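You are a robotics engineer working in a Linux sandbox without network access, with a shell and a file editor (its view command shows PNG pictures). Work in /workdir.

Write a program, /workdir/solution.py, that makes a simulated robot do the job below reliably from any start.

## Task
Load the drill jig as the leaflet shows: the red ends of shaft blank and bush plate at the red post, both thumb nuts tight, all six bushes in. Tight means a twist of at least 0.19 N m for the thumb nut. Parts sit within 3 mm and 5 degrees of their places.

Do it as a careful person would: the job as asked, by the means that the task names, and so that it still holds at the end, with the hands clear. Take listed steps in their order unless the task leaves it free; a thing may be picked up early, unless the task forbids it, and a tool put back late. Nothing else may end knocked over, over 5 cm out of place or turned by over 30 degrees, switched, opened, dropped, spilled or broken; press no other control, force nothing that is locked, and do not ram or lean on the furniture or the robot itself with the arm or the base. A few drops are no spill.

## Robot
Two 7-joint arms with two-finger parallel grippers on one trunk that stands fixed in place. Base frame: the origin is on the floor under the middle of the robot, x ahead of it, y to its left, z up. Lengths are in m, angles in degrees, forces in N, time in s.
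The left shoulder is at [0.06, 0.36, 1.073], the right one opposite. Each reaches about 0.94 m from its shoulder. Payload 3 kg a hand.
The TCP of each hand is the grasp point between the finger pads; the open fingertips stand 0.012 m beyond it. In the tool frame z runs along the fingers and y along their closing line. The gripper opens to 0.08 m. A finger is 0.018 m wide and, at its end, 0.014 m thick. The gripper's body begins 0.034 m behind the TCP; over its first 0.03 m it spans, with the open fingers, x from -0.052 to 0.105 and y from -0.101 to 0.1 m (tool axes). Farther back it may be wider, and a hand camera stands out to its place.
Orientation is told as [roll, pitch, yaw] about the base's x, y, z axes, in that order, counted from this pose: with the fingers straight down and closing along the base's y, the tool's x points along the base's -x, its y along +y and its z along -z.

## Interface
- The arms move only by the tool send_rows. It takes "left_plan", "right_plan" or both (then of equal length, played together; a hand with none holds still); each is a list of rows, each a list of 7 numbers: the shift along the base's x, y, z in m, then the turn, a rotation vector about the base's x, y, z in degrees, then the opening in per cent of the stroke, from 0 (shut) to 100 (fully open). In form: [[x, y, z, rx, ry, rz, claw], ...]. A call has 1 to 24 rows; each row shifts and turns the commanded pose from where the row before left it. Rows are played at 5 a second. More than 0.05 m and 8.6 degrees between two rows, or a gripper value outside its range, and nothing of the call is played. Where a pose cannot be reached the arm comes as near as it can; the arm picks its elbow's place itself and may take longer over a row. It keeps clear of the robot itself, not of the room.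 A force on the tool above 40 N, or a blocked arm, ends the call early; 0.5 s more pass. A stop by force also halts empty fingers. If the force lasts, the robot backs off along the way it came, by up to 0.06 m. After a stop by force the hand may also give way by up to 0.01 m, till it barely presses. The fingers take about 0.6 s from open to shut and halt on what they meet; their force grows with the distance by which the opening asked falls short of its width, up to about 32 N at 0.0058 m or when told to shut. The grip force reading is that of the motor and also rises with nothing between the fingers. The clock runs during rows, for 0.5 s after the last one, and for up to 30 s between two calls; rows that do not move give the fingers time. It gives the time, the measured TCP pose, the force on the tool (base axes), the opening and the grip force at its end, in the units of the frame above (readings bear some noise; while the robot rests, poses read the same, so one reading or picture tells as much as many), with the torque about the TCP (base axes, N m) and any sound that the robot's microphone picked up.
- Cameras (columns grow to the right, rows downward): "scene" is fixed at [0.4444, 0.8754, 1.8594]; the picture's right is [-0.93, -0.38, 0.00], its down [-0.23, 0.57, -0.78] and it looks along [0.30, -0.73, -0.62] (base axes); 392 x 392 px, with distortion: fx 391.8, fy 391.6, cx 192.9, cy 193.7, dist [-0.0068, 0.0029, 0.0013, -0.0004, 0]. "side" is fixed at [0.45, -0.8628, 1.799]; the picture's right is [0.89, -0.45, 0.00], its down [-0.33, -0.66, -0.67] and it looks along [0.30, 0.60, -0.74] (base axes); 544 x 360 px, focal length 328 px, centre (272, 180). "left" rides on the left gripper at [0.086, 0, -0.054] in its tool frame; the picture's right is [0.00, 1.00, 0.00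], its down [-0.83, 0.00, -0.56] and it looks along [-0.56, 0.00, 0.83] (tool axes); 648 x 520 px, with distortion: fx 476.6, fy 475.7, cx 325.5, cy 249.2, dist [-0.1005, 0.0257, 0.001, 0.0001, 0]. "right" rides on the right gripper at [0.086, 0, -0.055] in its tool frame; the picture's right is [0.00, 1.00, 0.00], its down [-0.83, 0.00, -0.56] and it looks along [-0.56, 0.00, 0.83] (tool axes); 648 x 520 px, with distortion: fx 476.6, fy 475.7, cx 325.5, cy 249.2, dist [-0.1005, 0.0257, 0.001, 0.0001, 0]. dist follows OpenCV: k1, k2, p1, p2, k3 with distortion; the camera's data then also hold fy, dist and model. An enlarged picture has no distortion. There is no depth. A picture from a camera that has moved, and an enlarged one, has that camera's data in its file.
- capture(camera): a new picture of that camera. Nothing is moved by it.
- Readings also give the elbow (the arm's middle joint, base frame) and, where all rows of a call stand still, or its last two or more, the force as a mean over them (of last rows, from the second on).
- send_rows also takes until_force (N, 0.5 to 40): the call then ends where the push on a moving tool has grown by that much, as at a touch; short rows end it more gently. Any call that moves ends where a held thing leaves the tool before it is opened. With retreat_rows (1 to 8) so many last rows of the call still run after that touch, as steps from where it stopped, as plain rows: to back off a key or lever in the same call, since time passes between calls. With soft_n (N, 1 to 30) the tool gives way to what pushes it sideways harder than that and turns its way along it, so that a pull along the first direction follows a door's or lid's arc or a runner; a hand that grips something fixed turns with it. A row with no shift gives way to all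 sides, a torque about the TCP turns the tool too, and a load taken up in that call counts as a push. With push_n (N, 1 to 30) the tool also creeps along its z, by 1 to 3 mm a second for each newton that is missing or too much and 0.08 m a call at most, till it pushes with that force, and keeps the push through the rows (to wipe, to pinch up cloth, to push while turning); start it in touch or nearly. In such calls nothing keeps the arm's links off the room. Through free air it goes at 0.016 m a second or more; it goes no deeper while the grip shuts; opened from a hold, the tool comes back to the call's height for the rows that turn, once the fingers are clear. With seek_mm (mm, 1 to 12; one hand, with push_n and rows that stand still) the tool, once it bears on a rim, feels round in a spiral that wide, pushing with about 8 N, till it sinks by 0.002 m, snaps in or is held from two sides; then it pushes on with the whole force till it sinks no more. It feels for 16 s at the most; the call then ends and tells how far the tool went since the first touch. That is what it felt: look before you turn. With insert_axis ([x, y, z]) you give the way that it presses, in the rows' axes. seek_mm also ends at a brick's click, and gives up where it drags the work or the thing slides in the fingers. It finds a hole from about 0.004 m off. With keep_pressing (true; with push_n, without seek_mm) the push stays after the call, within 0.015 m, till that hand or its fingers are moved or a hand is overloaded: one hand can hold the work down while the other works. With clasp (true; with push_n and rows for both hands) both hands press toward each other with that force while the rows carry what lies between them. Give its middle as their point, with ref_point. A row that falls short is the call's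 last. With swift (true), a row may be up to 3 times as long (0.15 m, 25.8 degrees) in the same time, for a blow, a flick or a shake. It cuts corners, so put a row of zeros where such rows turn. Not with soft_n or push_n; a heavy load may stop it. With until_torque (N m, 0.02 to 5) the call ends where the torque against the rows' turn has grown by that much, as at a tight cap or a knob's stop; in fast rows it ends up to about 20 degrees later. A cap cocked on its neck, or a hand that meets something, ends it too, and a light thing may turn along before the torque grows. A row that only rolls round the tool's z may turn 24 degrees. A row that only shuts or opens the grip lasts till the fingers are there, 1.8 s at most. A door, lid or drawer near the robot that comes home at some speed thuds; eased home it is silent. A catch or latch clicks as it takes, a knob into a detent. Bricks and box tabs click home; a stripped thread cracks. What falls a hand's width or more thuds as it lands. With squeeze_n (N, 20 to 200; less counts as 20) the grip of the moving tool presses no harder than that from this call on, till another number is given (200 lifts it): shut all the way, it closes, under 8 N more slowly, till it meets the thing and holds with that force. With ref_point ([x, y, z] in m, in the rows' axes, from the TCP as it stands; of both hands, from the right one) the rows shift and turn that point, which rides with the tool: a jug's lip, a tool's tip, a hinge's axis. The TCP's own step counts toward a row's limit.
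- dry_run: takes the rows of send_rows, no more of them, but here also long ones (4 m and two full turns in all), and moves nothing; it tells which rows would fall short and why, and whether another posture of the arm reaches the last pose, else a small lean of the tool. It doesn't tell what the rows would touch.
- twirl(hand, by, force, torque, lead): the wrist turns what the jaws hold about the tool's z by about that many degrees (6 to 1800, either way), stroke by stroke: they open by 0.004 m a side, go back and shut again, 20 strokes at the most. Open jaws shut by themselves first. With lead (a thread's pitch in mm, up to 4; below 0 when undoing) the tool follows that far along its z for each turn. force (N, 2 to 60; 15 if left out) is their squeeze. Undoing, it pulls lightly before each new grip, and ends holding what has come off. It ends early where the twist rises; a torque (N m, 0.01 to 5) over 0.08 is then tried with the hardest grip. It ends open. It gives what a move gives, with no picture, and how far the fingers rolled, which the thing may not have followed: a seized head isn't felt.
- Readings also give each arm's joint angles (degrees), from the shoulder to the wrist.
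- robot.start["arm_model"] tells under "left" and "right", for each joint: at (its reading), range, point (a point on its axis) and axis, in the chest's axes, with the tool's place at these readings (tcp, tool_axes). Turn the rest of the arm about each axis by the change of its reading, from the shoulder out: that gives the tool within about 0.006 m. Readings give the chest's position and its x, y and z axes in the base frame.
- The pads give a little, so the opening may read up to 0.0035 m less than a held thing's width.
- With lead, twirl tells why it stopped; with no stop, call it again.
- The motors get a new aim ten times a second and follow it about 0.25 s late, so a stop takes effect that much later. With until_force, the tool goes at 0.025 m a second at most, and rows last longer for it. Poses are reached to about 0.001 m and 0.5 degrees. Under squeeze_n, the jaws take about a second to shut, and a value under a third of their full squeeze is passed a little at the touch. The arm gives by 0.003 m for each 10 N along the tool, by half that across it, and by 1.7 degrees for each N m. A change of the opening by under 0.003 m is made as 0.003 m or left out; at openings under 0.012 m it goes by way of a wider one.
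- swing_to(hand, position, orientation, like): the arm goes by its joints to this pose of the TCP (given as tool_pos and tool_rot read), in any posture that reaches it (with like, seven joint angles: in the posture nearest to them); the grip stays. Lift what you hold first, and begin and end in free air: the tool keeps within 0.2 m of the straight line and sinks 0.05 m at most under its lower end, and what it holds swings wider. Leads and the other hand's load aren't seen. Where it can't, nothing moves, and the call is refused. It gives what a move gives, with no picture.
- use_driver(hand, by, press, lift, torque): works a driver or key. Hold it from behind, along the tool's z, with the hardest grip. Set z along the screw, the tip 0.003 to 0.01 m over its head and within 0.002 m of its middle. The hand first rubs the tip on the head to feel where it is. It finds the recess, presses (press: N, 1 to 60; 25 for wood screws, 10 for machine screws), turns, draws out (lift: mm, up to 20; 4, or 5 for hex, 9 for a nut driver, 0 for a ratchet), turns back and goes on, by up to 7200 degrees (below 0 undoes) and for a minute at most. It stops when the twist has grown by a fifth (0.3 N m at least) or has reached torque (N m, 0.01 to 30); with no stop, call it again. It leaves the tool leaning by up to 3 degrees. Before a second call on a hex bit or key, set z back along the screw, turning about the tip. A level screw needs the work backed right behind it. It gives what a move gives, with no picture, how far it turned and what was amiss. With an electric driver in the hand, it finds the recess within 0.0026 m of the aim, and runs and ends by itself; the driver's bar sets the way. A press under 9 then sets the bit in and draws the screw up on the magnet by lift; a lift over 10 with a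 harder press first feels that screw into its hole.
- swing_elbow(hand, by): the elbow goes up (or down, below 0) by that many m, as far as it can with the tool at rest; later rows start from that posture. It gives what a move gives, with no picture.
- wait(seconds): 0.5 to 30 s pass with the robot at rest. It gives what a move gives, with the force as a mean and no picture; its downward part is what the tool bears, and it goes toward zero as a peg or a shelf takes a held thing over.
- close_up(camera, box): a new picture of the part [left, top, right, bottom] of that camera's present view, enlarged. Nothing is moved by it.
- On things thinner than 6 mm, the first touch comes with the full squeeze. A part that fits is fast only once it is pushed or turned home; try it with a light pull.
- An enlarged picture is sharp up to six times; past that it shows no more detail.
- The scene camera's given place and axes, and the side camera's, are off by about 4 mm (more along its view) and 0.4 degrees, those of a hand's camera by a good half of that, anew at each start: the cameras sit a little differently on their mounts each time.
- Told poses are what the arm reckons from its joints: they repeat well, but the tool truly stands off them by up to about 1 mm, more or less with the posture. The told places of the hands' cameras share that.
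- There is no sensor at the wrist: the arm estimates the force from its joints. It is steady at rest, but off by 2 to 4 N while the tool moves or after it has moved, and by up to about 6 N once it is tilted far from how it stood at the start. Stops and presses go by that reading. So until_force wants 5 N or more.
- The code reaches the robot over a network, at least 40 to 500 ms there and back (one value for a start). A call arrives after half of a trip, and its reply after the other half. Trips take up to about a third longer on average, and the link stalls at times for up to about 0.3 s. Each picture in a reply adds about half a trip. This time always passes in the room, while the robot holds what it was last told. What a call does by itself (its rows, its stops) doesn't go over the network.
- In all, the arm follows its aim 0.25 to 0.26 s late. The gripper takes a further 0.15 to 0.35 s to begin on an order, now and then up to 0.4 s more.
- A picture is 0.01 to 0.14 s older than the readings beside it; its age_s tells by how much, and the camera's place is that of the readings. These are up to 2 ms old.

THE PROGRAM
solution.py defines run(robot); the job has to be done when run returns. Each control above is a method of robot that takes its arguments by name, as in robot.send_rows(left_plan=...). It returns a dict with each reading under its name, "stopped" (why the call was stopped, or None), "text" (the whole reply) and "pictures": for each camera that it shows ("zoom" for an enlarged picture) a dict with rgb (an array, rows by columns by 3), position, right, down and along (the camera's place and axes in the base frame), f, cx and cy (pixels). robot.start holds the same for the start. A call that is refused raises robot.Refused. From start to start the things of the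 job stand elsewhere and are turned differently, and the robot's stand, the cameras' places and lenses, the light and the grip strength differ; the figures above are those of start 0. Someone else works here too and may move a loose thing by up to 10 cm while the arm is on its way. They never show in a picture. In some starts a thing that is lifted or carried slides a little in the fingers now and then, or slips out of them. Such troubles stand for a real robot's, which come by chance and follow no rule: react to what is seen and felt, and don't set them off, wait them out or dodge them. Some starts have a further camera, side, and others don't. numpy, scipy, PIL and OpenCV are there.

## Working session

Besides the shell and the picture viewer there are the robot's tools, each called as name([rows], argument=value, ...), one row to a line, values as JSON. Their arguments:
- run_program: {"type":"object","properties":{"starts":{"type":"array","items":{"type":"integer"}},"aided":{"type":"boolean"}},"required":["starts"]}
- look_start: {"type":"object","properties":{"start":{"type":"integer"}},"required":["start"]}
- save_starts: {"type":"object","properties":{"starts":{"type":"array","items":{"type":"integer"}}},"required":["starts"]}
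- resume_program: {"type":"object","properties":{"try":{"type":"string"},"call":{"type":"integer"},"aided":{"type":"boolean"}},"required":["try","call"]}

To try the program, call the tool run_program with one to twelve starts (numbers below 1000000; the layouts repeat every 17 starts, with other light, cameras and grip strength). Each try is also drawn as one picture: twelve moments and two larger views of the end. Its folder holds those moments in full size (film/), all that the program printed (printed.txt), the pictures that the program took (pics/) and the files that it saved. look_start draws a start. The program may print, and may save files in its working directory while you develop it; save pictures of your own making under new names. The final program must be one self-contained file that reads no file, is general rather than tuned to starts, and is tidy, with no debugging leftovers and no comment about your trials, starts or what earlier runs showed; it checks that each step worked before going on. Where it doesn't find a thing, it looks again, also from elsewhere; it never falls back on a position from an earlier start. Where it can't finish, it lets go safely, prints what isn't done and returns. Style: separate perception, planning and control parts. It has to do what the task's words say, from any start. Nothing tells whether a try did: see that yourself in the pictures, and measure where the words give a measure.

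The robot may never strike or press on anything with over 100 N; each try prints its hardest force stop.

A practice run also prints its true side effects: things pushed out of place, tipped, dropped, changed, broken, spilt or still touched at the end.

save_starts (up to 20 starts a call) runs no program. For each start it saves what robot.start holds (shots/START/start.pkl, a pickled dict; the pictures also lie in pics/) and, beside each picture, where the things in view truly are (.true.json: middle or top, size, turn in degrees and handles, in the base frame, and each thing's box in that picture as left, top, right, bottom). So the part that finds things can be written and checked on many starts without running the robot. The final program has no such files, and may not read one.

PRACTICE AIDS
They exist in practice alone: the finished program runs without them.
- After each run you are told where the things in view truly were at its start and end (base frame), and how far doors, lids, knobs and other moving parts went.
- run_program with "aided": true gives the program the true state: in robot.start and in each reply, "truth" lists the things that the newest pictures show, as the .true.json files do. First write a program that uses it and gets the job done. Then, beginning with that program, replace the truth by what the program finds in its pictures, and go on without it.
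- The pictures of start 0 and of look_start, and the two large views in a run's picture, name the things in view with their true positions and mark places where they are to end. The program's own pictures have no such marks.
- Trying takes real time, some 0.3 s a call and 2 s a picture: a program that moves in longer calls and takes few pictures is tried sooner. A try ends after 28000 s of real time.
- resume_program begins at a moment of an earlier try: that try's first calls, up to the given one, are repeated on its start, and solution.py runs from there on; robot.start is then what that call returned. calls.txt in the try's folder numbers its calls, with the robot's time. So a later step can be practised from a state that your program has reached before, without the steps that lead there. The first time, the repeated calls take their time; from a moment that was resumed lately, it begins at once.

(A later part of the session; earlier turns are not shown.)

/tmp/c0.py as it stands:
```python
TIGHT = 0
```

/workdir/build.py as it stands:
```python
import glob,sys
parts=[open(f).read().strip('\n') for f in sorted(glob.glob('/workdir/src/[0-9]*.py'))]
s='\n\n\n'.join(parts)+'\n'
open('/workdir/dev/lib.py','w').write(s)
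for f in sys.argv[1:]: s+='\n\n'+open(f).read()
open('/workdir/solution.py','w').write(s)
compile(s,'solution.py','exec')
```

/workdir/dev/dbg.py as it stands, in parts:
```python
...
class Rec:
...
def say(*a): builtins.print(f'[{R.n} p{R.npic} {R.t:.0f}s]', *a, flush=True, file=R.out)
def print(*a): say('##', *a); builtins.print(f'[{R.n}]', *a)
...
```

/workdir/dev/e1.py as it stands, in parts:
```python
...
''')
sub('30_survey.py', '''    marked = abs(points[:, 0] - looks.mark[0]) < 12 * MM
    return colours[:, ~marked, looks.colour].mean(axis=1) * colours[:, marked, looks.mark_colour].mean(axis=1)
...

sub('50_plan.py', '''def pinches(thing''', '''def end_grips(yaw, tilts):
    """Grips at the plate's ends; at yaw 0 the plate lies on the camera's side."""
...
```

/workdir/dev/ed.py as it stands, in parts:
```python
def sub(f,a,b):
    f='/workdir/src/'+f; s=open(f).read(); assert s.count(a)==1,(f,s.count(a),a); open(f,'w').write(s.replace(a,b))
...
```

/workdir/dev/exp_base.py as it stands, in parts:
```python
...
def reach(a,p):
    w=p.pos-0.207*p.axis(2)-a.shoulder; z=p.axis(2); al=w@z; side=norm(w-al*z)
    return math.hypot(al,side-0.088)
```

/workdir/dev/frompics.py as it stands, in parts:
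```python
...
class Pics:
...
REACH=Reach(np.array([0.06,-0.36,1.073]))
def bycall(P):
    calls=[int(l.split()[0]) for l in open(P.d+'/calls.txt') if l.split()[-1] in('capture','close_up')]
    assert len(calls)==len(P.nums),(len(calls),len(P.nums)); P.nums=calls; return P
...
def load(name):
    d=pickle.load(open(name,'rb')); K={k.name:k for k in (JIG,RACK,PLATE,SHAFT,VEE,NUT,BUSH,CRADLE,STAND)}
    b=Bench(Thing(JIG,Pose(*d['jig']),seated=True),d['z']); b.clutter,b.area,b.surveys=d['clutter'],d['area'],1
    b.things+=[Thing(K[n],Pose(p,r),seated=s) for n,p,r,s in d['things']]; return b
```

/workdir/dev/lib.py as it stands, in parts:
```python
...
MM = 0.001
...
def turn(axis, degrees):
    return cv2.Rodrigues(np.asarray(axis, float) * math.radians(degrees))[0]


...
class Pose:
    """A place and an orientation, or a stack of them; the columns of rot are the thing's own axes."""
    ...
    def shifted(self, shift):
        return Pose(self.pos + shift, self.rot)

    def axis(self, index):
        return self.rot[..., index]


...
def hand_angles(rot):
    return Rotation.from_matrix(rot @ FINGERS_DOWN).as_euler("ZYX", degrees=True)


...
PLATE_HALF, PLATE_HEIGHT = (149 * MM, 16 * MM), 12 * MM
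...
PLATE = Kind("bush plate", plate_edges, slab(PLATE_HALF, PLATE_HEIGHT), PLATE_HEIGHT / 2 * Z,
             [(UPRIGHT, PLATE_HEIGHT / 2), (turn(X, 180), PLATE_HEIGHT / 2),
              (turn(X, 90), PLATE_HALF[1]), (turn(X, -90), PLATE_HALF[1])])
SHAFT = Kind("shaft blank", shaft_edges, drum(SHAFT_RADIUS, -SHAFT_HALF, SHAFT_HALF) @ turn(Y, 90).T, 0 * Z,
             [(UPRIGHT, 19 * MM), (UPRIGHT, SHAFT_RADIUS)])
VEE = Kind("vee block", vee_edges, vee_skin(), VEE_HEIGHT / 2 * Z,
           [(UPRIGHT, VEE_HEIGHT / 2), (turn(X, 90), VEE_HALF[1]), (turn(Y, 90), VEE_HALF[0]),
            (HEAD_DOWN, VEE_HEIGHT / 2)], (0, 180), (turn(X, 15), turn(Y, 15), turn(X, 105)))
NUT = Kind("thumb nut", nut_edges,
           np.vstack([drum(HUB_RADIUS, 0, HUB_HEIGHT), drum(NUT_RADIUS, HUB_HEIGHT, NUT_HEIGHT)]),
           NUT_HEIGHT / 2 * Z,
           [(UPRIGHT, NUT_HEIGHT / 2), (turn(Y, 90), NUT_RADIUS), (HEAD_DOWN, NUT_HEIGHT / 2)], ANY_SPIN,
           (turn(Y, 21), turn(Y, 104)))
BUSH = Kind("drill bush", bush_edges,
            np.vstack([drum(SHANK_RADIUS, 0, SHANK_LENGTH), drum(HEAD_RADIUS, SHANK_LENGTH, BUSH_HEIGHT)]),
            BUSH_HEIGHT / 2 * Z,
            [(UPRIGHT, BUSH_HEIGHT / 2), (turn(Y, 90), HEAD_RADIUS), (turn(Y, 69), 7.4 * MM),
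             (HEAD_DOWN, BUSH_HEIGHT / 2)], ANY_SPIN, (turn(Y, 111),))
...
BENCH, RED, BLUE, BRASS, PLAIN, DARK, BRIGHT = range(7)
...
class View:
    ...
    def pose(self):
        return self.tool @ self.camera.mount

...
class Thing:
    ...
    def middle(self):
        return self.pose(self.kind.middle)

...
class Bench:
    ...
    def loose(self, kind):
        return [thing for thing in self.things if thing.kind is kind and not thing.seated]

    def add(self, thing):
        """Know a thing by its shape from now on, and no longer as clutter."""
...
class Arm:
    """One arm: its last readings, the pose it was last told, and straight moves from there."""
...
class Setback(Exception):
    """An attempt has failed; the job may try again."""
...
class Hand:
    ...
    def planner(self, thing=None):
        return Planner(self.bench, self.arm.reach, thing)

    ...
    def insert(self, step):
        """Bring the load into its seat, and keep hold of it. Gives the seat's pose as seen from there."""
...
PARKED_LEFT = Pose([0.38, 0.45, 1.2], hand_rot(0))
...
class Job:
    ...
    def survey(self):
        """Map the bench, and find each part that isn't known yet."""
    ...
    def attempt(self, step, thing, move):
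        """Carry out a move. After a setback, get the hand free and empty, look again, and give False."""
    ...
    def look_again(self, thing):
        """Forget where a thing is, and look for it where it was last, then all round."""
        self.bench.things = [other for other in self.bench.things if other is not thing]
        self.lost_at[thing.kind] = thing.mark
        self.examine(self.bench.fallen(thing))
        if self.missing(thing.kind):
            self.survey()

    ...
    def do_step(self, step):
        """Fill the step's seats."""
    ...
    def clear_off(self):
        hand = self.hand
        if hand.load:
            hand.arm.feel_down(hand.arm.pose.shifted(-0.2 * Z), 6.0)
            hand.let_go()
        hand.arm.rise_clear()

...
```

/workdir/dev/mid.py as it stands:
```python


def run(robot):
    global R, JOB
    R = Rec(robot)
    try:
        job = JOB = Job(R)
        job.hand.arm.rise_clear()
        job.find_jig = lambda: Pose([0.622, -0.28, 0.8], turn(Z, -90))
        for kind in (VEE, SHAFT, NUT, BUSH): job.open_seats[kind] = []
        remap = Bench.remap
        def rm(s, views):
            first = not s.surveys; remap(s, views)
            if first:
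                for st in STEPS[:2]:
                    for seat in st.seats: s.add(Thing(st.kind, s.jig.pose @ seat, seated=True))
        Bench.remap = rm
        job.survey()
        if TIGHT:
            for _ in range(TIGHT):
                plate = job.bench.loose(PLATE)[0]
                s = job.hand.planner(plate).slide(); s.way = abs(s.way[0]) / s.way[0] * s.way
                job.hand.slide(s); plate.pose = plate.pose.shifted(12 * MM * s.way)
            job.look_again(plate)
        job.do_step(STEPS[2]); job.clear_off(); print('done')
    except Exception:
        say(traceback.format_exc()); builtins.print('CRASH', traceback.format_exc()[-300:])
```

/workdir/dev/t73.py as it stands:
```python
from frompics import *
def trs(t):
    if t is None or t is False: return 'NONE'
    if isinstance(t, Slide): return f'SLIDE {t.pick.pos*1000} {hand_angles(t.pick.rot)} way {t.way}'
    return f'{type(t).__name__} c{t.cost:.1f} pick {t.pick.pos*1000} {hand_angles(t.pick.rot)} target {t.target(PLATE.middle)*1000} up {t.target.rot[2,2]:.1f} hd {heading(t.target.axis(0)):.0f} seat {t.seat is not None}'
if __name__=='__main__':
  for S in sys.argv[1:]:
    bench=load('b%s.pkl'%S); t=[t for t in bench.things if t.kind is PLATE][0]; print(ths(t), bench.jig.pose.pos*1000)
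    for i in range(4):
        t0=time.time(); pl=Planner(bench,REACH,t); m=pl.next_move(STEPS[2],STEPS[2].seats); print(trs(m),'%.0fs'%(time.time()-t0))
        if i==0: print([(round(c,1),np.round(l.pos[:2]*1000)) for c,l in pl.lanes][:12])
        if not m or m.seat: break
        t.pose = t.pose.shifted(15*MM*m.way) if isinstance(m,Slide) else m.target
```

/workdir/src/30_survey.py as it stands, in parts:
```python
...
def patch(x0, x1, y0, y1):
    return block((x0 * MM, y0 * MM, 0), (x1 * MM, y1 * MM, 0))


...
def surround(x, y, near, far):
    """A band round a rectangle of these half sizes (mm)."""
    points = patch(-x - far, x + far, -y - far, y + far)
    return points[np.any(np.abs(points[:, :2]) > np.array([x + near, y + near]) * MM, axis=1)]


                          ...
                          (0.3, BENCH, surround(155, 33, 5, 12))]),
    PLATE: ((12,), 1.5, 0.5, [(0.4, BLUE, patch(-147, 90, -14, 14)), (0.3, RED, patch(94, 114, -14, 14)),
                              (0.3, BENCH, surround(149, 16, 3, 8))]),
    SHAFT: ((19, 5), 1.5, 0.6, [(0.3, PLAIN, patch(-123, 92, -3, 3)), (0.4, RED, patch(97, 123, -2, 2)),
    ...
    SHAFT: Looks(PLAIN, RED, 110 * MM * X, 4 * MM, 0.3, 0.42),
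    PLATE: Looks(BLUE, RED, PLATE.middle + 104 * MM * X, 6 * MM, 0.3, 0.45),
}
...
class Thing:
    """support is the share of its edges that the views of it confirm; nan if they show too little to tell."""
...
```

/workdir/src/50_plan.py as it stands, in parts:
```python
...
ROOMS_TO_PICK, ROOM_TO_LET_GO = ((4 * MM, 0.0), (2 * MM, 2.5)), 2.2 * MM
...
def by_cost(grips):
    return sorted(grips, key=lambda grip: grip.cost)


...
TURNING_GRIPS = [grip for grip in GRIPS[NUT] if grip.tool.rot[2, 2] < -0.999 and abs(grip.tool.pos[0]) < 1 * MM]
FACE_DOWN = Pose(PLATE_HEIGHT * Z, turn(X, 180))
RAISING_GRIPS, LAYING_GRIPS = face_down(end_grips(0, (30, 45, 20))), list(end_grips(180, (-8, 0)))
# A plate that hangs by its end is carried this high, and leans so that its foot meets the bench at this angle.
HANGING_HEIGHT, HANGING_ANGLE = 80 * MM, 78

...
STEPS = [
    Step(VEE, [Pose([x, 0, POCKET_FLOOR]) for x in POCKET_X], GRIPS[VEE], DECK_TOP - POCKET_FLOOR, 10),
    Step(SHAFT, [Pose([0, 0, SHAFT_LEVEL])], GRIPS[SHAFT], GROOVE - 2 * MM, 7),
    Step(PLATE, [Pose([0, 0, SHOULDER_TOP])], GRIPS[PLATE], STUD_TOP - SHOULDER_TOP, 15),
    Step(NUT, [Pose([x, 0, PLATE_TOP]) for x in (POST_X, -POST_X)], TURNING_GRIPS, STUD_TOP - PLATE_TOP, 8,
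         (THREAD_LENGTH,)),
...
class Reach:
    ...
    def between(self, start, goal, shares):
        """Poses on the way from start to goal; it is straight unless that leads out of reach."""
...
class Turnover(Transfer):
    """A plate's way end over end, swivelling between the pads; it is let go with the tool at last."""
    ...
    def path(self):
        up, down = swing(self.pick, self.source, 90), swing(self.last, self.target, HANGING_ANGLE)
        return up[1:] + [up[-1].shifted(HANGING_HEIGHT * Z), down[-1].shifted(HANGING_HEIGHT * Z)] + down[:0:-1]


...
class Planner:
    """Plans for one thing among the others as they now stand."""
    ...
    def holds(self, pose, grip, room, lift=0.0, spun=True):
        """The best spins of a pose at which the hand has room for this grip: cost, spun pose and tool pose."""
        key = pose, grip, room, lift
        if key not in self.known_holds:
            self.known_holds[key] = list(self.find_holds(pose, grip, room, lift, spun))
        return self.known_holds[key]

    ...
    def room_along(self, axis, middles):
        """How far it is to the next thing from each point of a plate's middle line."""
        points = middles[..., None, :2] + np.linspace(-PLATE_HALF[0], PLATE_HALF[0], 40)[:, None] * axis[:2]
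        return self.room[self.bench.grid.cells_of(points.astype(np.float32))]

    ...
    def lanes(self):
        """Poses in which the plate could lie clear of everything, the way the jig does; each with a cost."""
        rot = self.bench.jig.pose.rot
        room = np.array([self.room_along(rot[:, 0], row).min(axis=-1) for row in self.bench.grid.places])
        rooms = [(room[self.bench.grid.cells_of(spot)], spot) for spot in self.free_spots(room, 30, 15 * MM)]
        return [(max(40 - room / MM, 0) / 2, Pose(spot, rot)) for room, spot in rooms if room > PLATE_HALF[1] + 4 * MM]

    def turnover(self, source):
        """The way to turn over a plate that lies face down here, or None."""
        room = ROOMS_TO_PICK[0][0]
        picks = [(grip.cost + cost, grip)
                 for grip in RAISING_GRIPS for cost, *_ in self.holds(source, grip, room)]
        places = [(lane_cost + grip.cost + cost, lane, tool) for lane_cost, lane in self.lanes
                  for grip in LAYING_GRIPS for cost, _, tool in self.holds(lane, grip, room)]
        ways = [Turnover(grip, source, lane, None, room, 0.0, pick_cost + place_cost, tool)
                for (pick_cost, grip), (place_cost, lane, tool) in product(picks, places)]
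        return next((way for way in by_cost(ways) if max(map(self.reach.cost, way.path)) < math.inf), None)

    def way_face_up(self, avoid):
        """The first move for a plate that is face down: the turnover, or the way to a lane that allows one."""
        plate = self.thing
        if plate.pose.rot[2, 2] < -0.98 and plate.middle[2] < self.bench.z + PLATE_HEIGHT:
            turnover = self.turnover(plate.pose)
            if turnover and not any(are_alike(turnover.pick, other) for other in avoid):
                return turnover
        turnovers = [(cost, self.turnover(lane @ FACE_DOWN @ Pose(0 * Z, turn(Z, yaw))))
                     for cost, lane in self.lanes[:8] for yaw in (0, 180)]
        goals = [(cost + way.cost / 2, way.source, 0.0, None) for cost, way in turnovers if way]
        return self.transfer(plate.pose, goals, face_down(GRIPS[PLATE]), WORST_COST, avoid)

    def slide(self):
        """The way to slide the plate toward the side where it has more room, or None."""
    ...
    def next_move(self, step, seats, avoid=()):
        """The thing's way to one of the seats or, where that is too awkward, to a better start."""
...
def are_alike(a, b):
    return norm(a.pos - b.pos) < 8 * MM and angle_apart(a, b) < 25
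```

```bash
cd /workdir && grep -v -- "-> None" runs/041_start73/trace.txt | cut -c1-260 | head -70
```

```text
[29 p14 663s] locate_jig [ 621.8 -280.5  798.7] [-90.1   0.    0. ] mount [-0.2  0.1 -0. ] (6s)
[29 p14 663s] remap 13 views (6s)
[29 p14 663s] recognise bush plate guess [ 548.8 -208.5  804.8] -> bush plate [ 543.5 -312.4  804.8] up -1.00 s0.76 err [-0.5 -0.4 -1.2] tilt 180 yaw 87.0 col 0.91 
[29 p14 663s] PLAN bush plate [ 543.5 -312.4  804.8] up -1.00 s0.76 err [-0.5 -0.4 -1.2] tilt 180 yaw 87.0 :: c15.2 g9.2 sw0 firm 1 seat None room2 sh0 pick [87.  0. -0.] place [-90.   0.  -0.] tool [-40.  -5.]
[33 p15 689s] again 1 bush plate [ 544.9 -310.6  804.9] up -1.00 s0.12 err [ 15.9 -58.6  -1.1] tilt 180 yaw 86.0
[37 p17 696s] again 2 bush plate [ 544.8 -314.2  804.6] up -1.00 s0.11 err [ 15.8 -62.2  -1.4] tilt 180 yaw 86.0
[37 p17 696s] ## Setback: the bush plate is no longer there.
[67 p30 756s] remap 13 views (4s)
[94 p43 830s] remap 13 views (4s)
[94 p43 830s] recognise bush plate guess [ 536.  -148.5  804.7] -> bush plate [ 528.7 -252.2  804.7] up -1.00 s0.70 err [-0.3 -0.2 -1.3] tilt 180 yaw 86.0 col 0.86 
[94 p43 830s] PLAN bush plate [ 528.7 -252.2  804.7] up -1.00 s0.70 err [-0.3 -0.2 -1.3] tilt 180 yaw 86.0 :: c18.3 g15.8 sw0 firm 1 seat None room4 sh0 pick [86.  0. -0.] place [90.  0.  0.] tool [48. -8.]
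[97 p44 853s] again 1 bush plate [ 528.8 -252.4  804.9] up -1.00 s1.00 err [-0.2 -0.4 -1.1] tilt 180 yaw 86.0
[106 p45 867s] take gap 31.6 hold [47.7 -0.   8.2] [180.    0.2  -0. ] joints [ -4.   15.5  20.9 138.  -11.5  28.  -59.6] 
[110 p45 877s] set_down [ 539.8 -408.5  810.7] [ 89.9   0.  180. ] 
[138 p58 923s] remap 13 views (4s)
[138 p58 923s] recognise bush plate guess [ 540.1 -304.   804.8] -> bush plate [ 540.  -408.   804.8] up -1.00 s0.78 err [-0.  -0.  -1.2] tilt 180 yaw 90.0 col 0.83 
[138 p58 923s] PLAN bush plate [ 540.  -408.   804.8] up -1.00 s0.78 err [-0.  -0.  -1.2] tilt 180 yaw 90.0 :: TURNOVER c0.0 pick [ 539.8 -538.   815.8] [-90.1  30.    0. ] last [ 537.7 -574.5  815.7] [89.9 -8.   0. ] target [ 537.8 -444.5  798.7] [-90.1   0. 
[140 p59 940s] again 1 bush plate [ 539.5 -408.1  804.7] up -1.00 s1.00 err [-0.5 -0.1 -1.3] tilt 180 yaw 90.0
[147 p60 953s] take gap 32.0 hold [110.3  -0.   70.4] [ -0.  -30.1   0. ] joints [-35.5  22.8   8.  123.7  30.   52.9  40.1] 
[160 p60 982s] send_rows {} heard: thud, thud | stopped in row 11 : the held thing left the tool;  z 1170.7
[161 p60 983s] send_rows {'squeeze_n': 200} heard: thud, thud z 1170.7
[161 p60 983s] ## Setback: the bush plate slipped out of the fingers.
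[188 p73 1028s] remap 13 views (3s)
[216 p86 1104s] remap 13 views (4s)
[216 p86 1104s] recognise bush plate guess [746.5  -8.8 804.7] -> bush plate [771.4  98.2 828. ] up 0.85 s0.45 err [759.4 565.2 822. ] tilt 0 yaw -160.0 col 0.69 (14s)
[216 p86 1104s] ## Setback: the hand has no room at the bush plate.
[246 p99 1193s] remap 13 views (4s)
[272 p112 1266s] remap 13 views (3s)
[300 p125 1341s] remap 13 views (4s)
[300 p125 1341s] Traceback (most recent call last):
  File "solution.py", line 2384, in run
    job.do_step(STEPS[2]); job.clear_off(); print('done')
    ~~~~~~~~~~~^^^^^^^^^^
  File "solution.py", line 2220, in do_step
    thing = self.next_thing(step.kind)
  File "solution.py", line 2131, in next_thing
    raise Setback(f"no {kind.name} is to be seen")
<run_path>.Setback: no bush plate is to be seen
```

View /workdir/runs/041_start73/film.png

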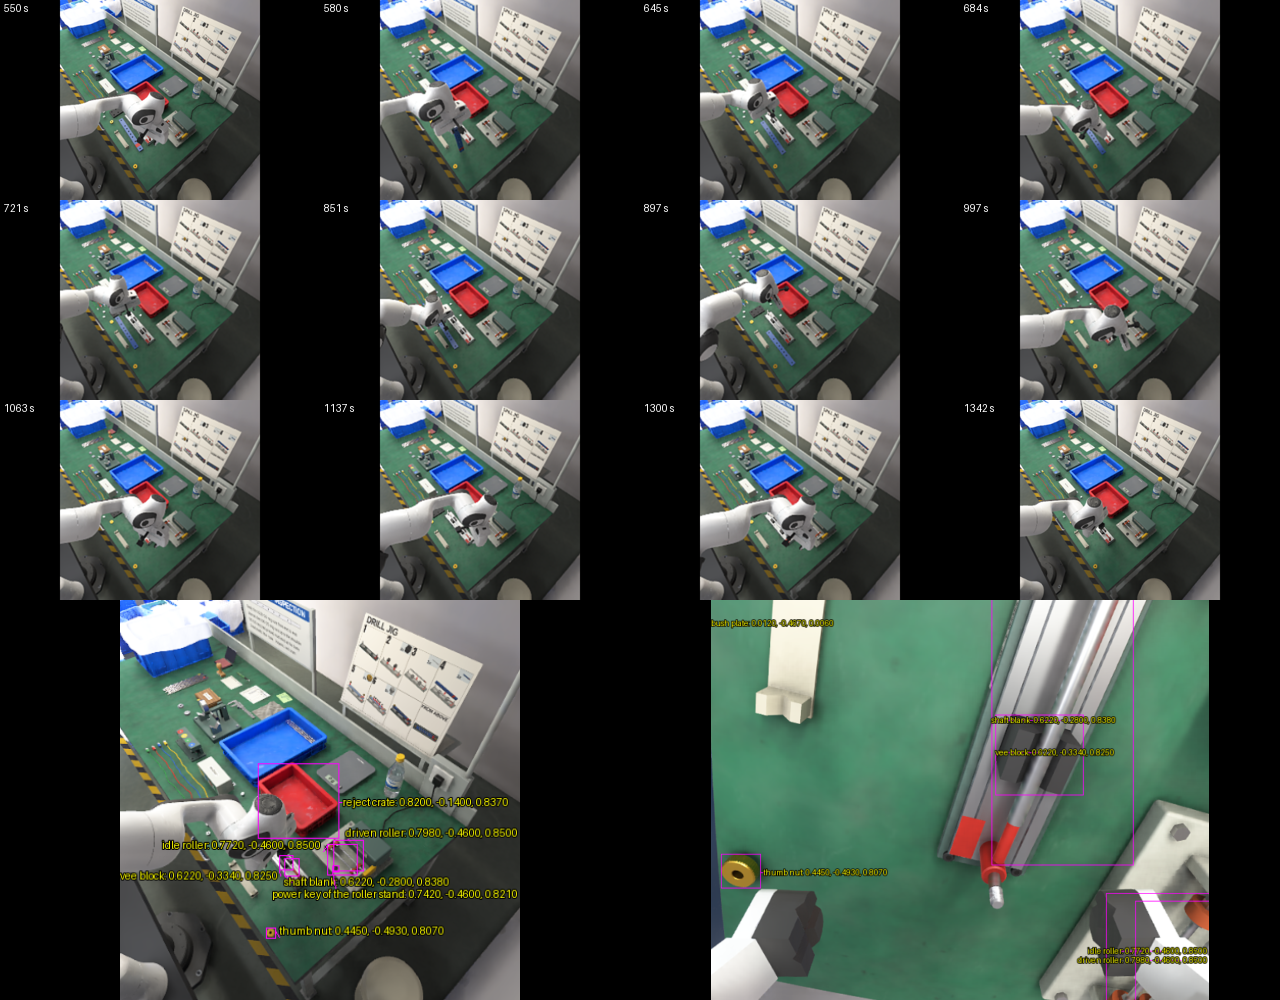

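```bash
cd /workdir && python3 - <<'E'
import pickle,numpy as np
np.set_printoptions(precision=1,suppress=True,linewidth=170)
f=open('runs/041_start73/rec.pkl','rb'); n=0
while True:
    try: name,kw,d=pickle.load(f)
    except EOFError: break
    if 143<=n<=162 and 'right_tool_pos' in d: print(n,name,len(kw.get('right_plan',[])),d['t'],np.array(d['right_tool_pos'])*1000,d['right_tool_rot'],d['right_finger_gap'],d['right_finger_force'],d['right_contact_force'],d['right_wrist_torque'],d['stopped'])
    n+=1
E
grep "^\[67 \|^\[39 \|^\[40 \|^\[138\|^\[11[0-9]" runs/041_start73/trace.txt | cut -c1-150 | head -20; ls runs/041_start73
```

```text
143 send_rows 2 945.6 [ 538.9 -538.1  839.5] [-0.1, 30.1, -90.2] 0.0402 0.1 [2.9, 0.7, 0.2] [-0.17, 0.27, 0.0] None
144 send_rows 10 948.4 [ 539.  -538.6  815.9] [-0.1, 30.1, -90.2] 0.0402 0.1 [2.2, 0.6, -0.9] [-0.14, 0.19, 0.13] None
146 send_rows 3 950.5 [ 539.  -538.7  816.1] [0.0, 30.1, -90.2] 0.032 36.1 [3.1, 0.3, -1.0] [-0.15, 0.2, 0.16] None
147 send_rows 6 952.6 [ 538.8 -538.9  846.6] [-0.2, 30.4, -90.3] 0.032 35.9 [0.5, 0.5, -3.0] [-0.15, 0.06, 0.06] None
148 send_rows 3 953.9 [ 538.8 -538.9  846.8] [-0.1, 30.4, -90.2] 0.032 21.5 [0.3, 1.2, -3.6] [-0.25, 0.04, 0.04] None
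149 send_rows 5 955.6 [ 539.8 -533.8  864.7] [-0.1, 30.2, -90.2] 0.032 21.7 [1.3, 0.9, -3.3] [-0.12, 0.23, -0.06] None
150 send_rows 7 957.8 [ 540.  -522.   911.7] [-0.2, 30.1, -90.2] 0.032 21.1 [0.3, 1.7, -3.2] [-0.3, 0.23, 0.05] None
151 send_rows 7 959.9 [ 539.7 -500.9  955.6] [-0.1, 30.2, -90.3] 0.032 21.4 [1.7, 0.8, -5.1] [-0.11, 0.09, 0.05] None
152 send_rows 7 962.1 [ 539.5 -473.2  995.7] [-0.2, 30.3, -90.2] 0.032 22.1 [3.3, 0.7, -5.2] [0.07, 0.43, 0.16] None
153 send_rows 7 964.2 [ 540.2 -438.6 1029.8] [-0.2, 30.3, -90.2] 0.032 21.9 [0.6, 0.0, -5.0] [-0.04, 0.14, -0.18] None
154 send_rows 7 966.4 [ 540.1 -399.2 1058.1] [-0.2, 30.3, -90.2] 0.032 21.5 [2.1, -0.2, -3.7] [-0.02, 0.23, 0.08] None
155 send_rows 7 968.5 [ 540.1 -354.8 1078.5] [-0.2, 30.4, -90.2] 0.032 21.6 [2.4, -0.7, -5.1] [0.14, 0.23, 0.14] None
156 send_rows 7 970.6 [ 540.1 -307.9 1091. ] [-0.2, 30.3, -90.2] 0.032 21.3 [2.7, -1.8, -6.0] [0.07, 0.31, 0.15] None
157 send_rows 7 972.8 [ 539.4 -259.8 1095.1] [-0.2, 30.3, -90.2] 0.032 21.8 [0.9, -0.3, -4.7] [-0.06, 0.26, 0.06] None
158 send_rows 9 975.3 [ 540.1 -259.6 1175.1] [0.2, 30.0, -90.1] 0.032 21.3 [1.7, 0.4, -5.5] [0.06, 0.3, 0.06] None
159 send_rows 14 978.8 [ 538.4 -308.9 1172. ] [-0.3, 10.3, 3.6] 0.032 21.5 [1.9, 0.6, -3.6] [-0.08, 0.35, -0.03] None
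160 send_rows 14 981.9 [ 537.2 -349.8 1170.7] [-0.1, -6.0, 81.0] 0.016 0.1 [1.5, 0.1, -1.0] [-0.2, 0.29, -0.02] stopped in row 11 (right hand): the held thing left the tool; the commanded pose is now the measured one
161 send_rows 3 983.3 [ 537.2 -349.7 1170.7] [-0.1, -6.0, 81.0] 0.0 28.2 [1.0, 0.7, -0.8] [-0.24, 0.27, -0.02] None
162 send_rows 6 985.2 [ 537.2 -349.7 1195.2] [-0.1, -6.0, 81.0] 0.0 27.4 [0.7, -2.0, -1.6] [0.16, 0.11, 0.01] None
[67 p30 756s] remap 13 views (4s)
[67 p30 756s] recognise bush plate guess [537.2 -92.6 804.7] -> None err [ 2.8 55.5 -1.3] tilt 180 yaw 86.0 (4s)
[67 p30 756s] recognise bush plate guess [ 681.8 -254.5  881.7] -> None err [48.8 -2.5 75.7] tilt 180 yaw 86.0 
[67 p30 756s] recognise bush plate guess [ 599.8 -376.5  854.7] -> None err [ -33.2 -124.5   48.7] tilt 180 yaw 86.0 
[67 p30 756s] recognise bush plate guess [ 723.8 -276.5  824.7] -> None err [ 90.8 -24.5  18.7] tilt 180 yaw 86.0 
[67 p30 756s] recognise bush plate guess [ 617.8 -398.5  851.7] -> None err [ -15.2 -146.5   45.7] tilt 180 yaw 86.0 
[67 p30 756s] recognise bush plate guess [ 743.1 -269.4  804.7] -> None err [ 176.8 -114.5   -1.3] tilt 180 yaw 86.0 
[67 p30 756s] recognise bush plate guess [ 743.6 -270.6  804.7] -> None err [174.8  77.5  -1.3] tilt 180 yaw 86.0 
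[67 p30 756s] recognise bush plate guess [ 520.3 -412.3  804.7] -> None err [ -3.2 -56.5  -1.3] tilt 180 yaw 86.0 (5s)
[67 p30 756s] recognise bush plate guess [ 601.8 -412.5  824.7] -> None err [ -31.2 -160.5   18.7] tilt 180 yaw 86.0 
[67 p30 756s] recognise bush plate guess [ 739.8 -320.5  878.7] -> None err [106.8 -68.5  72.7] tilt 180 yaw 86.0 
[67 p30 756s] recognise bush plate guess [ 589.8 -426.5  881.7] -> None err [ -43.2 -174.5   75.7] tilt 180 yaw 86.0 
[67 p30 756s] recognise bush plate guess [ 727.8 -362.5  881.7] -> None err [  94.8 -110.5   75.7] tilt 180 yaw 86.0 
[67 p30 756s] recognise bush plate guess [ 737.8 -378.5  869.7] -> None err [ 104.8 -126.5   63.7] tilt 180 yaw 86.0 
[67 p30 756s] recognise bush plate guess [ 783.8 -328.5  866.7] -> None err [150.8 -76.5  60.7] tilt 180 yaw 86.0 
[67 p30 756s] recognise bush plate guess [742.8 -22.7 804.7] -> None err [232.8 331.5  -1.3] tilt 180 yaw 86.0 (12s)
[67 p30 756s] recognise bush plate guess [746.5  -8.8 804.7] -> None err [114.8 259.5  -1.3] tilt 180 yaw 86.0 (15s)
[67 p30 756s] recognise bush plate guess [513.8  77.5 824.7] -> None err [-119.2  329.5   18.7] tilt 180 yaw 86.0 
[67 p30 756s] recognise bush plate guess [481.8  73.5 866.7] -> None err [-151.2  325.5   60.7] tilt 180 yaw 86.0 
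[67 p30 756s] recognise bush plate guess [551.8  83.5 866.7] -> None err [-81.2 335.5  60.7] tilt 180 yaw 86.0 
calls.txt
film
film.png
pics
printed.txt
rec.pkl
solution.py
st_138.pkl
st_188.pkl
st_216.pkl
st_246.pkl
st_272.pkl
st_300.pkl
st_67.pkl
st_94.pkl
trace.txt
```

```bash
cd /workdir && cat > /tmp/e.py <<'E'
import sys; sys.path.insert(0,'/workdir/dev')
from ed import *
sub('30_survey.py','''    PLATE: ((12,), 1.5, 0.5, [(0.4, BLUE, patch(-147, 90, -14, 14)), (0.3, RED, patch(94, 114, -14, 14)),
                              (0.3, BENCH, surround(149, 16, 3, 8))]),''','''    PLATE: ((12,), 1.5, 0.5, [(0.32, BLUE, patch(-147, 90, -14, 14)), (0.3, RED, patch(94, 114, -14, 14)),
                              (0.08, BLUE, patch(118, 147, -14, 14)), (0.3, BENCH, surround(149, 16, 3, 8))]),''')
sub('30_survey.py','6 * MM, 0.3, 0.45),','6 * MM, 0.3, 0.49),')
sub('50_plan.py','''FACE_DOWN = Pose(PLATE_HEIGHT * Z, turn(X, 180))
''','''FACE_DOWN, END_OVER_END = (Pose(PLATE_HEIGHT * Z, turn(axis, 180)) for axis in (X, Y))
''')
sub('50_plan.py','HANGING_HEIGHT, HANGING_ANGLE = 80 * MM, 78','HANGING_HEIGHT, HANGING_ANGLE = 15 * MM, 78')
between('50_plan.py','    def turnover(self, source):','    def way_face_up','''    def turnover(self, source):
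        """The way to turn over, within its own lane, a plate that lies face down here; or None."""
        room, along, ways = ROOMS_TO_PICK[0][0], source.axis(0), []
        lanes = [(source @ END_OVER_END).shifted(shift * MM * along) for shift in (0, 30, -30, 60, -60)]
        picks = [(grip.cost + cost, grip, tool)
                 for grip in RAISING_GRIPS for cost, _, tool in self.holds(source, grip, room)]
        places = [(grip.cost + cost, lane, tool) for lane in lanes if self.room_along(along, lane.pos).min() > LANE_ROOM
                  for grip in LAYING_GRIPS for cost, _, tool in self.holds(lane, grip, room)]
        for (pick_cost, grip, pick), (place_cost, lane, last) in product(picks, places):
            if pick.axis(1) @ last.axis(1) > 0:
                ways.append(Turnover(grip, source, lane, None, room, 0.0, pick_cost + place_cost, last))
        return next((way for way in by_cost(ways) if max(map(self.reach.cost, way.path)) < math.inf), None)

''')
sub('50_plan.py','if room > PLATE_HALF[1] + 4 * MM]','if room > LANE_ROOM]')
sub('50_plan.py','''# A plate that hangs by its end''','''LANE_ROOM = PLATE_HALF[1] + 4 * MM
# A plate that hangs by its end''')
sub('50_plan.py','for cost, lane in self.lanes[:8] for yaw in (0, 180)]','for cost, lane in self.lanes for yaw in (0, 180)]')
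E
python3 /tmp/e.py && python3 build.py && python3 dev/lint.py && cd dev && python3 t73.py 71 && cat > t74.py <<'E'
from frompics import *
from t73 import trs
for n in (94,138):
    bench=load('/workdir/runs/041_start73/st_%d.pkl'%n)
    t=Thing(PLATE,Pose({94:[.5287,-.2522,.7987],138:[.540,-.408,.7987]}[n],turn(Z,{94:86,138:90}[n]))@FACE_DOWN); bench.add(t)
    for i in range(4):
        t0=time.time(); pl=Planner(bench,REACH,t); m=pl.next_move(STEPS[2],STEPS[2].seats); print(trs(m),'%.0fs'%(time.time()-t0))
        if isinstance(m,Turnover): print('   last',m.last.pos*1000,hand_angles(m.last.rot))
        if not m or m.seat: break
        t.pose = t.pose.shifted(15*MM*m.way) if isinstance(m,Slide) else m.target
P=bycall(Pics('/workdir/runs/041_start73')) 
E
python3 t74.py; head -3 ../runs/041_start73/calls.txt; ls ../runs/041_start73/pics | head -30 | tr '\n' ' '
```

```text
undefined []
unused []
long []
bush plate [ 591.3 -282.1  806.3] [ -87.3    0.  -180. ] snan [ 670.9 -281.2  800.5]
Transfer c2.6 pick [ 591.3 -282.1  817.3] [92.7  0.   0. ] target [ 586.9 -371.2  806.5] up -1.0 hd -90 seat False 1s
[(0.0, array([ 587., -291.])), (0.0, array([ 587., -307.])), (0.0, array([ 587., -323.])), (0.0, array([ 587., -339.])), (0.0, array([ 587., -355.])), (0.0, array([ 587., -371.])), (0.0, array([ 587., -387.])), (0.0, array([ 587., -403.])), (0.0, array([ 587., -419.])), (0.0, array([ 587., -435.])), (0.0, array([ 591., -451.])), (np.float64(1.0), array([ 597., -279.]))]
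Turnover c2.1 pick [ 586.9 -501.2  817.5] [-90.  30.  -0.] target [ 586.9 -431.2  806.5] up 1.0 hd 90 seat False 0s
Transfer c7.8 pick [ 586.9 -447.2  815. ] [-90.   0.   0.] target [ 670.9 -281.2  849.5] up 1.0 hd -90 seat True 0s
Transfer c19.3 pick [ 532.  -204.3  818.7] [86.  0. -0.] target [ 539.8 -408.5  804.7] up -1.0 hd 90 seat False 1s
Turnover c2.1 pick [ 539.7 -538.5  815.7] [-90.1  30.    0. ] target [ 539.8 -438.5  804.7] up 1.0 hd -90 seat False 0s
   last [ 539.9 -308.5  815.7] [-90.1  -0.    0. ]
Transfer c3.3 pick [ 539.7 -454.5  813.2] [89.9  0.   0. ] target [ 621.8 -280.5  847.7] up 1.0 hd -90 seat True 0s
Turnover c1.8 pick [ 540.  -538.   815.7] [-90.  30.   0.] target [ 540.  -468.   804.7] up 1.0 hd -90 seat False 0s
   last [ 540.  -338.   815.7] [-90.   0.   0.]
Transfer c3.3 pick [ 540.  -452.   813.2] [90.  0. -0.] target [ 621.8 -280.5  847.7] up 1.0 hd -90 seat True 0s
1 0.2 s capture
2 4.2 s send_rows
3 7.0 s send_rows
299_right.json 299_right.png 300_right.json 300_right.png 303_right.json 303_right.png 305_right.json 305_right.png 308_right.json 308_right.png 310_right.json 310_right.png 312_right.json 312_right.png 314_right.json 314_right.png 317_right.json 317_right.png 319_right.json 319_right.png 321_right.json 321_right.png 323_right.json 323_right.png 325_right.json 325_right.png 327_right.json 327_right.png 329_right.json 329_right.png Traceback (most recent call last):
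  File "/workdir/dev/t74.py", line 11, in <module>
    P=bycall(Pics('/workdir/runs/041_start73'))
  File "/workdir/dev/frompics.py", line 34, in bycall
    assert len(calls)==len(P.nums),(len(calls),len(P.nums)); P.nums=calls; return P
           ^^^^^^^^^^^^^^^^^^^^^^^
AssertionError: (213, 126)
```

```bash
cd /workdir && cat >> dev/mid.py <<'E'
_sv = Job.survey
def sv(s):
    if s.looks_round >= 5: raise Setback('enough surveys for a test')
    return _sv(s)
Job.survey = sv
E
python3 build.py dev/dbg.py dev/mid.py /tmp/c0.py
```

```text
(no output)
```

resume_program(try="038_start73", call=259, aided=true)

```text
start 73: the program ran to its end; ended at 1109 s after 218 calls; force stops 0; side effects: none; picture: runs/042_start73/film.png
truly, at the start (base frame, m): vee block middle [0.565, -0.524, 0.815], turned 77.0 degrees; vee block middle [0.492, -0.547, 0.815], turned 76.0 degrees; shaft blank middle [0.474, -0.28, 0.819], turned 90.0 degrees; bush plate middle [0.531, -0.3, 0.806], turned -92.0 degrees; drill bush middle [0.467, -0.043, 0.81], turned 22.0 degrees; drill bush middle [0.486, -0.003, 0.81], turned 150.0 degrees; drill bush middle [0.669, 0.04, 0.81], turned 143.0 degrees; drill bush middle [0.689, -0.072, 0.81], turned -145.0 degrees; drill bush middle [0.628, 0.022, 0.81], turned -51.0 degrees; drill bush middle [0.688, -0.211, 0.81], turned -61.0 degrees; thumb nut middle [0.489, -0.116, 0.807], turned 158.0 degrees; thumb nut middle [0.445, -0.493, 0.807], turned 20.0 degrees; green plug middle [0.463, 0.071, 0.806], turned -180.0 degrees; red plug middle [0.494, 0.076, 0.806], turned 0.0 degrees; blue plug middle [0.521, 0.071, 0.806], turned -180.0 degrees; yellow plug middle [0.55, 0.076, 0.806], turned -180.0 degrees
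truly, at the end (base frame, m): vee block middle [0.622, -0.334, 0.825], turned 90.0 degrees; vee block middle [0.622, -0.218, 0.825], turned 90.0 degrees; shaft blank middle [0.622, -0.28, 0.838], turned -90.0 degrees; bush plate middle [0.54, -0.407, 0.806], turned -90.0 degrees; drill bush middle [0.467, -0.043, 0.81], turned 22.0 degrees; drill bush middle [0.486, -0.003, 0.81], turned 150.0 degrees; drill bush middle [0.669, 0.04, 0.81], turned 143.0 degrees; drill bush middle [0.689, -0.072, 0.81], turned -145.0 degrees; drill bush middle [0.628, 0.022, 0.81], turned -51.0 degrees; drill bush middle [0.688, -0.211, 0.81], turned -61.0 degrees; thumb nut middle [0.489, -0.116, 0.807], turned 158.0 degrees; thumb nut middle [0.445, -0.493, 0.807], turned 20.0 degrees; power key of the roller stand middle [0.742, -0.46, 0.821], slid to -0.0 (shut 0.0, open 0.002); idle roller middle [0.772, -0.46, 0.85], turned to 0.0 degrees (shut 0.0, open 360.0); driven roller middle [0.798, -0.46, 0.85], turned to 0.0 degrees (shut 0.0, open 360.0); reject crate middle [0.82, -0.14, 0.837], turned -90.0 degrees
truly, parts that move: power key of the roller stand slides from 0 (shut) to 2 (open) mm: -0 at the start, -0 to -0 on the way, -0 at the end; idle roller turns from 0 (shut) to 360 (open) degrees: 0 at the start, 0 to 0 on the way, 0 at the end; driven roller turns from 0 (shut) to 360 (open) degrees: 0 at the start, 0 to 0 on the way, 0 at the end
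[38] Setback: the bush plate is no longer there.
[131] Setback: the bush plate slipped out of the fingers.
[216] Setback: enough surveys for a test.
CRASH solution.py", line 2210, in look_again
    self.survey()
    ~~~~~~~~~~~^^
  File "solution.py", line 2392, in sv
    if s.looks_round >= 5: raise Setback('enough surveys for a test')
                           ^^^^^^^^^^^^^^^^^^^^^^^^^^^^^^^^^^^^^^^^^^
<run_path>.Setback: enough surveys for a test
```

```bash
cd /workdir && grep -v -- "-> None" runs/042_start73/trace.txt | cut -c1-260 | head -50
```

```text
[30 p14 665s] locate_jig [ 621.8 -280.5  798.8] [-90.1   0.    0. ] mount [-0.1  0.5  0.2] (9s)
[30 p14 665s] remap 13 views (8s)
[30 p14 665s] recognise bush plate guess [ 548.8 -208.5  804.8] -> bush plate [ 543.4 -312.4  804.8] up -1.00 s0.75 err [-0.6 -0.4 -1.2] tilt 180 yaw 87.0 col 0.92 
[30 p14 665s] PLAN bush plate [ 543.4 -312.4  804.8] up -1.00 s0.75 err [-0.6 -0.4 -1.2] tilt 180 yaw 87.0 :: c18.4 g9.2 sw0 firm 1 seat None room2 sh0 pick [87.  0. -0.] place [-90.   0.  -0.] tool [-40.  -5.]
[34 p15 698s] again 1 bush plate [ 544.9 -312.6  804.7] up -1.00 s0.10 err [ 15.9 -60.6  -1.3] tilt 180 yaw 86.0
[38 p17 705s] again 2 bush plate [ 544.9 -313.1  804.7] up -1.00 s0.13 err [ 15.9 -61.1  -1.3] tilt 180 yaw 86.0
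[38 p17 705s] ## Setback: the bush plate is no longer there.
[70 p30 767s] remap 13 views (5s)
[70 p30 767s] recognise bush plate guess [ 536.1 -148.4  804.7] -> bush plate [ 528.8 -252.1  804.7] up -1.00 s0.71 err [-0.2 -0.1 -1.3] tilt 180 yaw 86.0 col 0.88 
[70 p30 767s] PLAN bush plate [ 528.8 -252.1  804.7] up -1.00 s0.71 err [-0.2 -0.1 -1.3] tilt 180 yaw 86.0 :: c22.9 g15.8 sw0 firm 1 seat None room2 sh0 pick [86.  0. -0.] place [-90.   0.  -0.] tool [48. -8.]
[73 p31 798s] again 1 bush plate [ 528.5 -252.6  805. ] up -1.00 s1.00 err [-0.5 -0.6 -1. ] tilt 180 yaw 86.0
[83 p32 813s] take gap 31.6 hold [47.6 -0.   9.2] [180.    0.1   0. ] joints [-10.5  16.3  27.  137.8 -15.1  28.5 -57.3] 
[88 p32 830s] set_down [ 541.8 -404.5  810.8] [ -90.1    0.  -180. ] 
[115 p45 874s] remap 13 views (5s)
[115 p45 874s] recognise bush plate guess [ 541.8 -508.5  804.7] -> bush plate [ 542.  -404.5  804.7] up -1.00 s0.78 err [ 0.  -0.5 -1.3] tilt 180 yaw -90.0 col 0.82 
[115 p45 874s] PLAN bush plate [ 542.  -404.5  804.7] up -1.00 s0.78 err [ 0.  -0.5 -1.3] tilt 180 yaw -90.0 :: TURNOVER c2.2 pick [ 541.8 -534.5  815.7] [-90.1  30.    0. ] last [ 542.2 -304.5  815.7] [-90.1   0.    0. ] target [ 542.  -434.5  798.7] [89.9  0
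[117 p46 898s] again 1 bush plate [ 542.1 -404.2  804.8] up -1.00 s1.00 err [ 0.1 -0.2 -1.2] tilt 180 yaw -90.0
[127 p47 914s] take gap 32.0 hold [109.3  -0.   69.9] [180.   30.2   0. ] joints [-31.9  22.7   4.9 123.7  31.6  52.9  39.9] 
[130 p47 919s] send_rows {} stopped in row 5 : the held thing left the tool;  z 906.1
[131 p47 920s] ## Setback: the bush plate slipped out of the fingers.
[158 p60 964s] remap 13 views (5s)
[158 p60 964s] recognise bush plate guess [ 541.9 -509.8  804.8] -> bush plate [ 542.4 -405.8  804.8] up -1.00 s0.77 err [-0.6  0.2 -1.2] tilt 180 yaw -90.0 col 0.87 
[158 p60 964s] PLAN bush plate [ 542.4 -405.8  804.8] up -1.00 s0.77 err [-0.6  0.2 -1.2] tilt 180 yaw -90.0 :: c8.6 g6.2 sw0 firm 1 seat None room4 sh0 pick [-90.   0.   0.] place [-90.   0.  -0.] tool [-32.  -5.]
[160 p61 991s] again 1 bush plate [ 542.2 -405.5  804.8] up -1.00 s1.00 err [-0.8  0.5 -1.2] tilt 180 yaw -90.0
[169 p62 1005s] take gap 32.0 hold [-32.1   0.    5.7] [180.   -0.4   0. ] joints [-18.2  13.7  15.6 140.7  -8.6  26.3  95. ] 
[173 p62 1014s] set_down [ 539.8 -406.5  810.8] [ -90.1    0.  -180. ] 
[200 p75 1058s] remap 13 views (4s)
[200 p75 1058s] recognise bush plate guess [ 540.9 -511.2  804.9] -> bush plate [ 540.5 -407.2  804.9] up -1.00 s0.71 err [-0.5 -0.2 -1.1] tilt 180 yaw -90.0 col 0.89 
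[201 p75 1080s] PLAN bush plate [ 540.5 -407.2  804.9] up -1.00 s0.71 err [-0.5 -0.2 -1.1] tilt 180 yaw -90.0 :: c8.6 g6.2 sw0 firm 1 seat None room4 sh0 pick [-90.   0.  -0.] place [-90.   0.  -0.] tool [-32.  -5.]
[203 p76 1083s] again 1 bush plate [ 540.5 -406.5  804.9] up -1.00 s1.00 err [-0.5  0.5 -1.1] tilt 180 yaw -90.0
[212 p77 1098s] take gap 32.0 hold [-32.4  -0.    5. ] [-180.    0.    0.] joints [-29.8  14.5  26.2 141.1 -13.9  26.5  98.2] 
[216 p77 1106s] set_down [ 539.8 -406.5  810.8] [ -90.1    0.  -180. ] 
[216 p77 1106s] ## Setback: enough surveys for a test.
[218 p77 1109s] Traceback (most recent call last):
  File "solution.py", line 2387, in run
    job.do_step(STEPS[2]); job.clear_off(); print('done')
    ~~~~~~~~~~~^^^^^^^^^^
  File "solution.py", line 2236, in do_step
    elif not self.attempt(step, thing, move):
             ~~~~~~~~~~~~^^^^^^^^^^^^^^^^^^^
  File "solution.py", line 2201, in attempt
    self.look_again(thing)
    ~~~~~~~~~~~~~~~^^^^^^^
  File "solution.py", line 2210, in look_again
    self.survey()
    ~~~~~~~~~~~^^
  File "solution.py", line 2392, in sv
    if s.looks_round >= 5: raise Setback('enough surveys for a test')
                           ^^^^^^^^^^^^^^^^^^^^^^^^^^^^^^^^^^^^^^^^^^
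<run_path>.Setback: enough surveys for a test
```

```bash
cd /workdir && cat > /tmp/e.py <<'E'
import sys; sys.path.insert(0,'/workdir/dev')
from ed import *
sub('50_plan.py','''        if plate.pose.rot[2, 2] < -0.98 and plate.middle[2] < self.bench.z + PLATE_HEIGHT:
            turnover = self.turnover(plate.pose)
            if turnover and not any(are_alike(turnover.pick, other) for other in avoid):
                return turnover
''','''        lies_flat = plate.pose.rot[2, 2] < -0.98 and plate.middle[2] < self.bench.z + PLATE_HEIGHT
        turnover = lies_flat and self.turnover(plate.pose)
        if turnover:
            return turnover
''')
E
python3 /tmp/e.py; cat > dev/flip.py <<'E'


def run(robot):
    global R, JOB
    R = Rec(robot)
    try:
        job = JOB = Job(R)
        Arm(R, "left").move(PARKED_LEFT)
        for kind in (VEE, SHAFT, NUT, BUSH): job.open_seats[kind] = []
        job.survey()
        step = STEPS[2]
        for i in range(4):
            plate = job.bench.loose(PLATE)[0]
            if plate.pose.rot[2, 2] > 0: plate.pose = plate.pose @ FACE_DOWN
            move = job.hand.planner(plate).next_move(step, step.seats)
            job.attempt(step, plate, move)
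        if job.bench.loose(PLATE)[0].pose.rot[2, 2] < 0:
            plate = job.bench.loose(PLATE)[0]; job.attempt(step, plate, job.hand.planner(plate).next_move(step, step.seats))
        plate = job.bench.loose(PLATE)[0]
        for _ in range(2):
            s = job.hand.planner(plate).slide(); s.way = abs(s.way[0]) / s.way[0] * s.way
            job.hand.slide(s); plate.pose = plate.pose.shifted(12 * MM * s.way)
        job.look_again(plate)
        job.do_step(step); job.clear_off(); print('done')
    except Exception:
        say(traceback.format_exc()); builtins.print('CRASH', traceback.format_exc()[-300:])
_sv = Job.survey
def sv(s):
    if s.looks_round >= 10: raise Setback('enough surveys for a test')
    return _sv(s)
Job.survey = sv
E
python3 build.py dev/dbg.py dev/flip.py
```

```text
(no output)
```

run_program(starts=[78], aided=true)

```text
start 78: the program ran to its end; ended at 808 s after 342 calls; force stops 10, the hardest at 40 N; side effects: none; picture: runs/043_start78/film.png
truly, at the start (base frame, m): vee block middle [0.481, -0.473, 0.815], turned -8.0 degrees; vee block middle [0.637, -0.429, 0.815], turned -3.0 degrees; shaft blank middle [0.424, -0.23, 0.819], turned 90.0 degrees; bush plate middle [0.487, -0.227, 0.806], turned -91.0 degrees; drill bush middle [0.436, 0.049, 0.81], turned 108.0 degrees; drill bush middle [0.482, 0.068, 0.81], turned -106.0 degrees; drill bush middle [0.547, 0.089, 0.81], turned -8.0 degrees; drill bush middle [0.605, 0.015, 0.81], turned -177.0 degrees; drill bush middle [0.641, -0.175, 0.81], turned 10.0 degrees; drill bush middle [0.606, 0.063, 0.81], turned -110.0 degrees; thumb nut middle [0.423, -0.041, 0.807], turned -33.0 degrees; thumb nut middle [0.451, -0.41, 0.807],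 turned -7.0 degrees; green plug middle [0.413, 0.121, 0.806], turned -180.0 degrees; red plug middle [0.444, 0.126, 0.806], turned 0.0 degrees; blue plug middle [0.471, 0.121, 0.806], turned -180.0 degrees; yellow plug middle [0.5, 0.126, 0.806], turned -180.0 degrees
truly, at the end (base frame, m): vee block middle [0.481, -0.473, 0.815], turned -8.0 degrees; vee block middle [0.637, -0.429, 0.815], turned -3.0 degrees; shaft blank middle [0.424, -0.23, 0.819], turned 90.0 degrees; bush plate middle [0.477, -0.225, 0.806], turned -91.0 degrees; drill bush middle [0.436, 0.049, 0.81], turned 108.0 degrees; drill bush middle [0.482, 0.068, 0.81], turned -106.0 degrees; drill bush middle [0.547, 0.089, 0.81], turned -8.0 degrees; drill bush middle [0.605, 0.015, 0.81], turned -177.0 degrees; drill bush middle [0.641, -0.175, 0.81], turned 10.0 degrees; drill bush middle [0.606, 0.063, 0.81], turned -110.0 degrees; thumb nut middle [0.423, -0.041, 0.807], turned -33.0 degrees; thumb nut middle [0.451, -0.41, 0.807], turned -7.0 degrees; idle roller middle [0.722, -0.41, 0.85], turned to 0.0 degrees (shut 0.0, open 360.0); reject crate middle [0.77, -0.09, 0.837], turned -90.0 degrees; driven roller middle [0.748, -0.41, 0.85], turned to 0.0 degrees (shut 0.0, open 360.0); blue plug middle [0.471, 0.121, 0.806], turned -180.0 degrees
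truly, parts that move: power key of the roller stand slides from 0 (shut) to 2 (open) mm: -0 at the start, -0 to -0 on the way, -0 at the end; idle roller turns from 0 (shut) to 360 (open) degrees: 0 at the start, 0 to 0 on the way, 0 at the end; driven roller turns from 0 (shut) to 360 (open) degrees: 0 at the start, 0 to 0 on the way, 0 at the end
[341] Setback: enough surveys for a test.
CRASH lution.py", line 2210, in look_again
    self.survey()
    ~~~~~~~~~~~^^
  File "solution.py", line 2391, in sv
    if s.looks_round >= 10: raise Setback('enough surveys for a test')
                            ^^^^^^^^^^^^^^^^^^^^^^^^^^^^^^^^^^^^^^^^^^
<run_path>.Setback: enough surveys for a test
```

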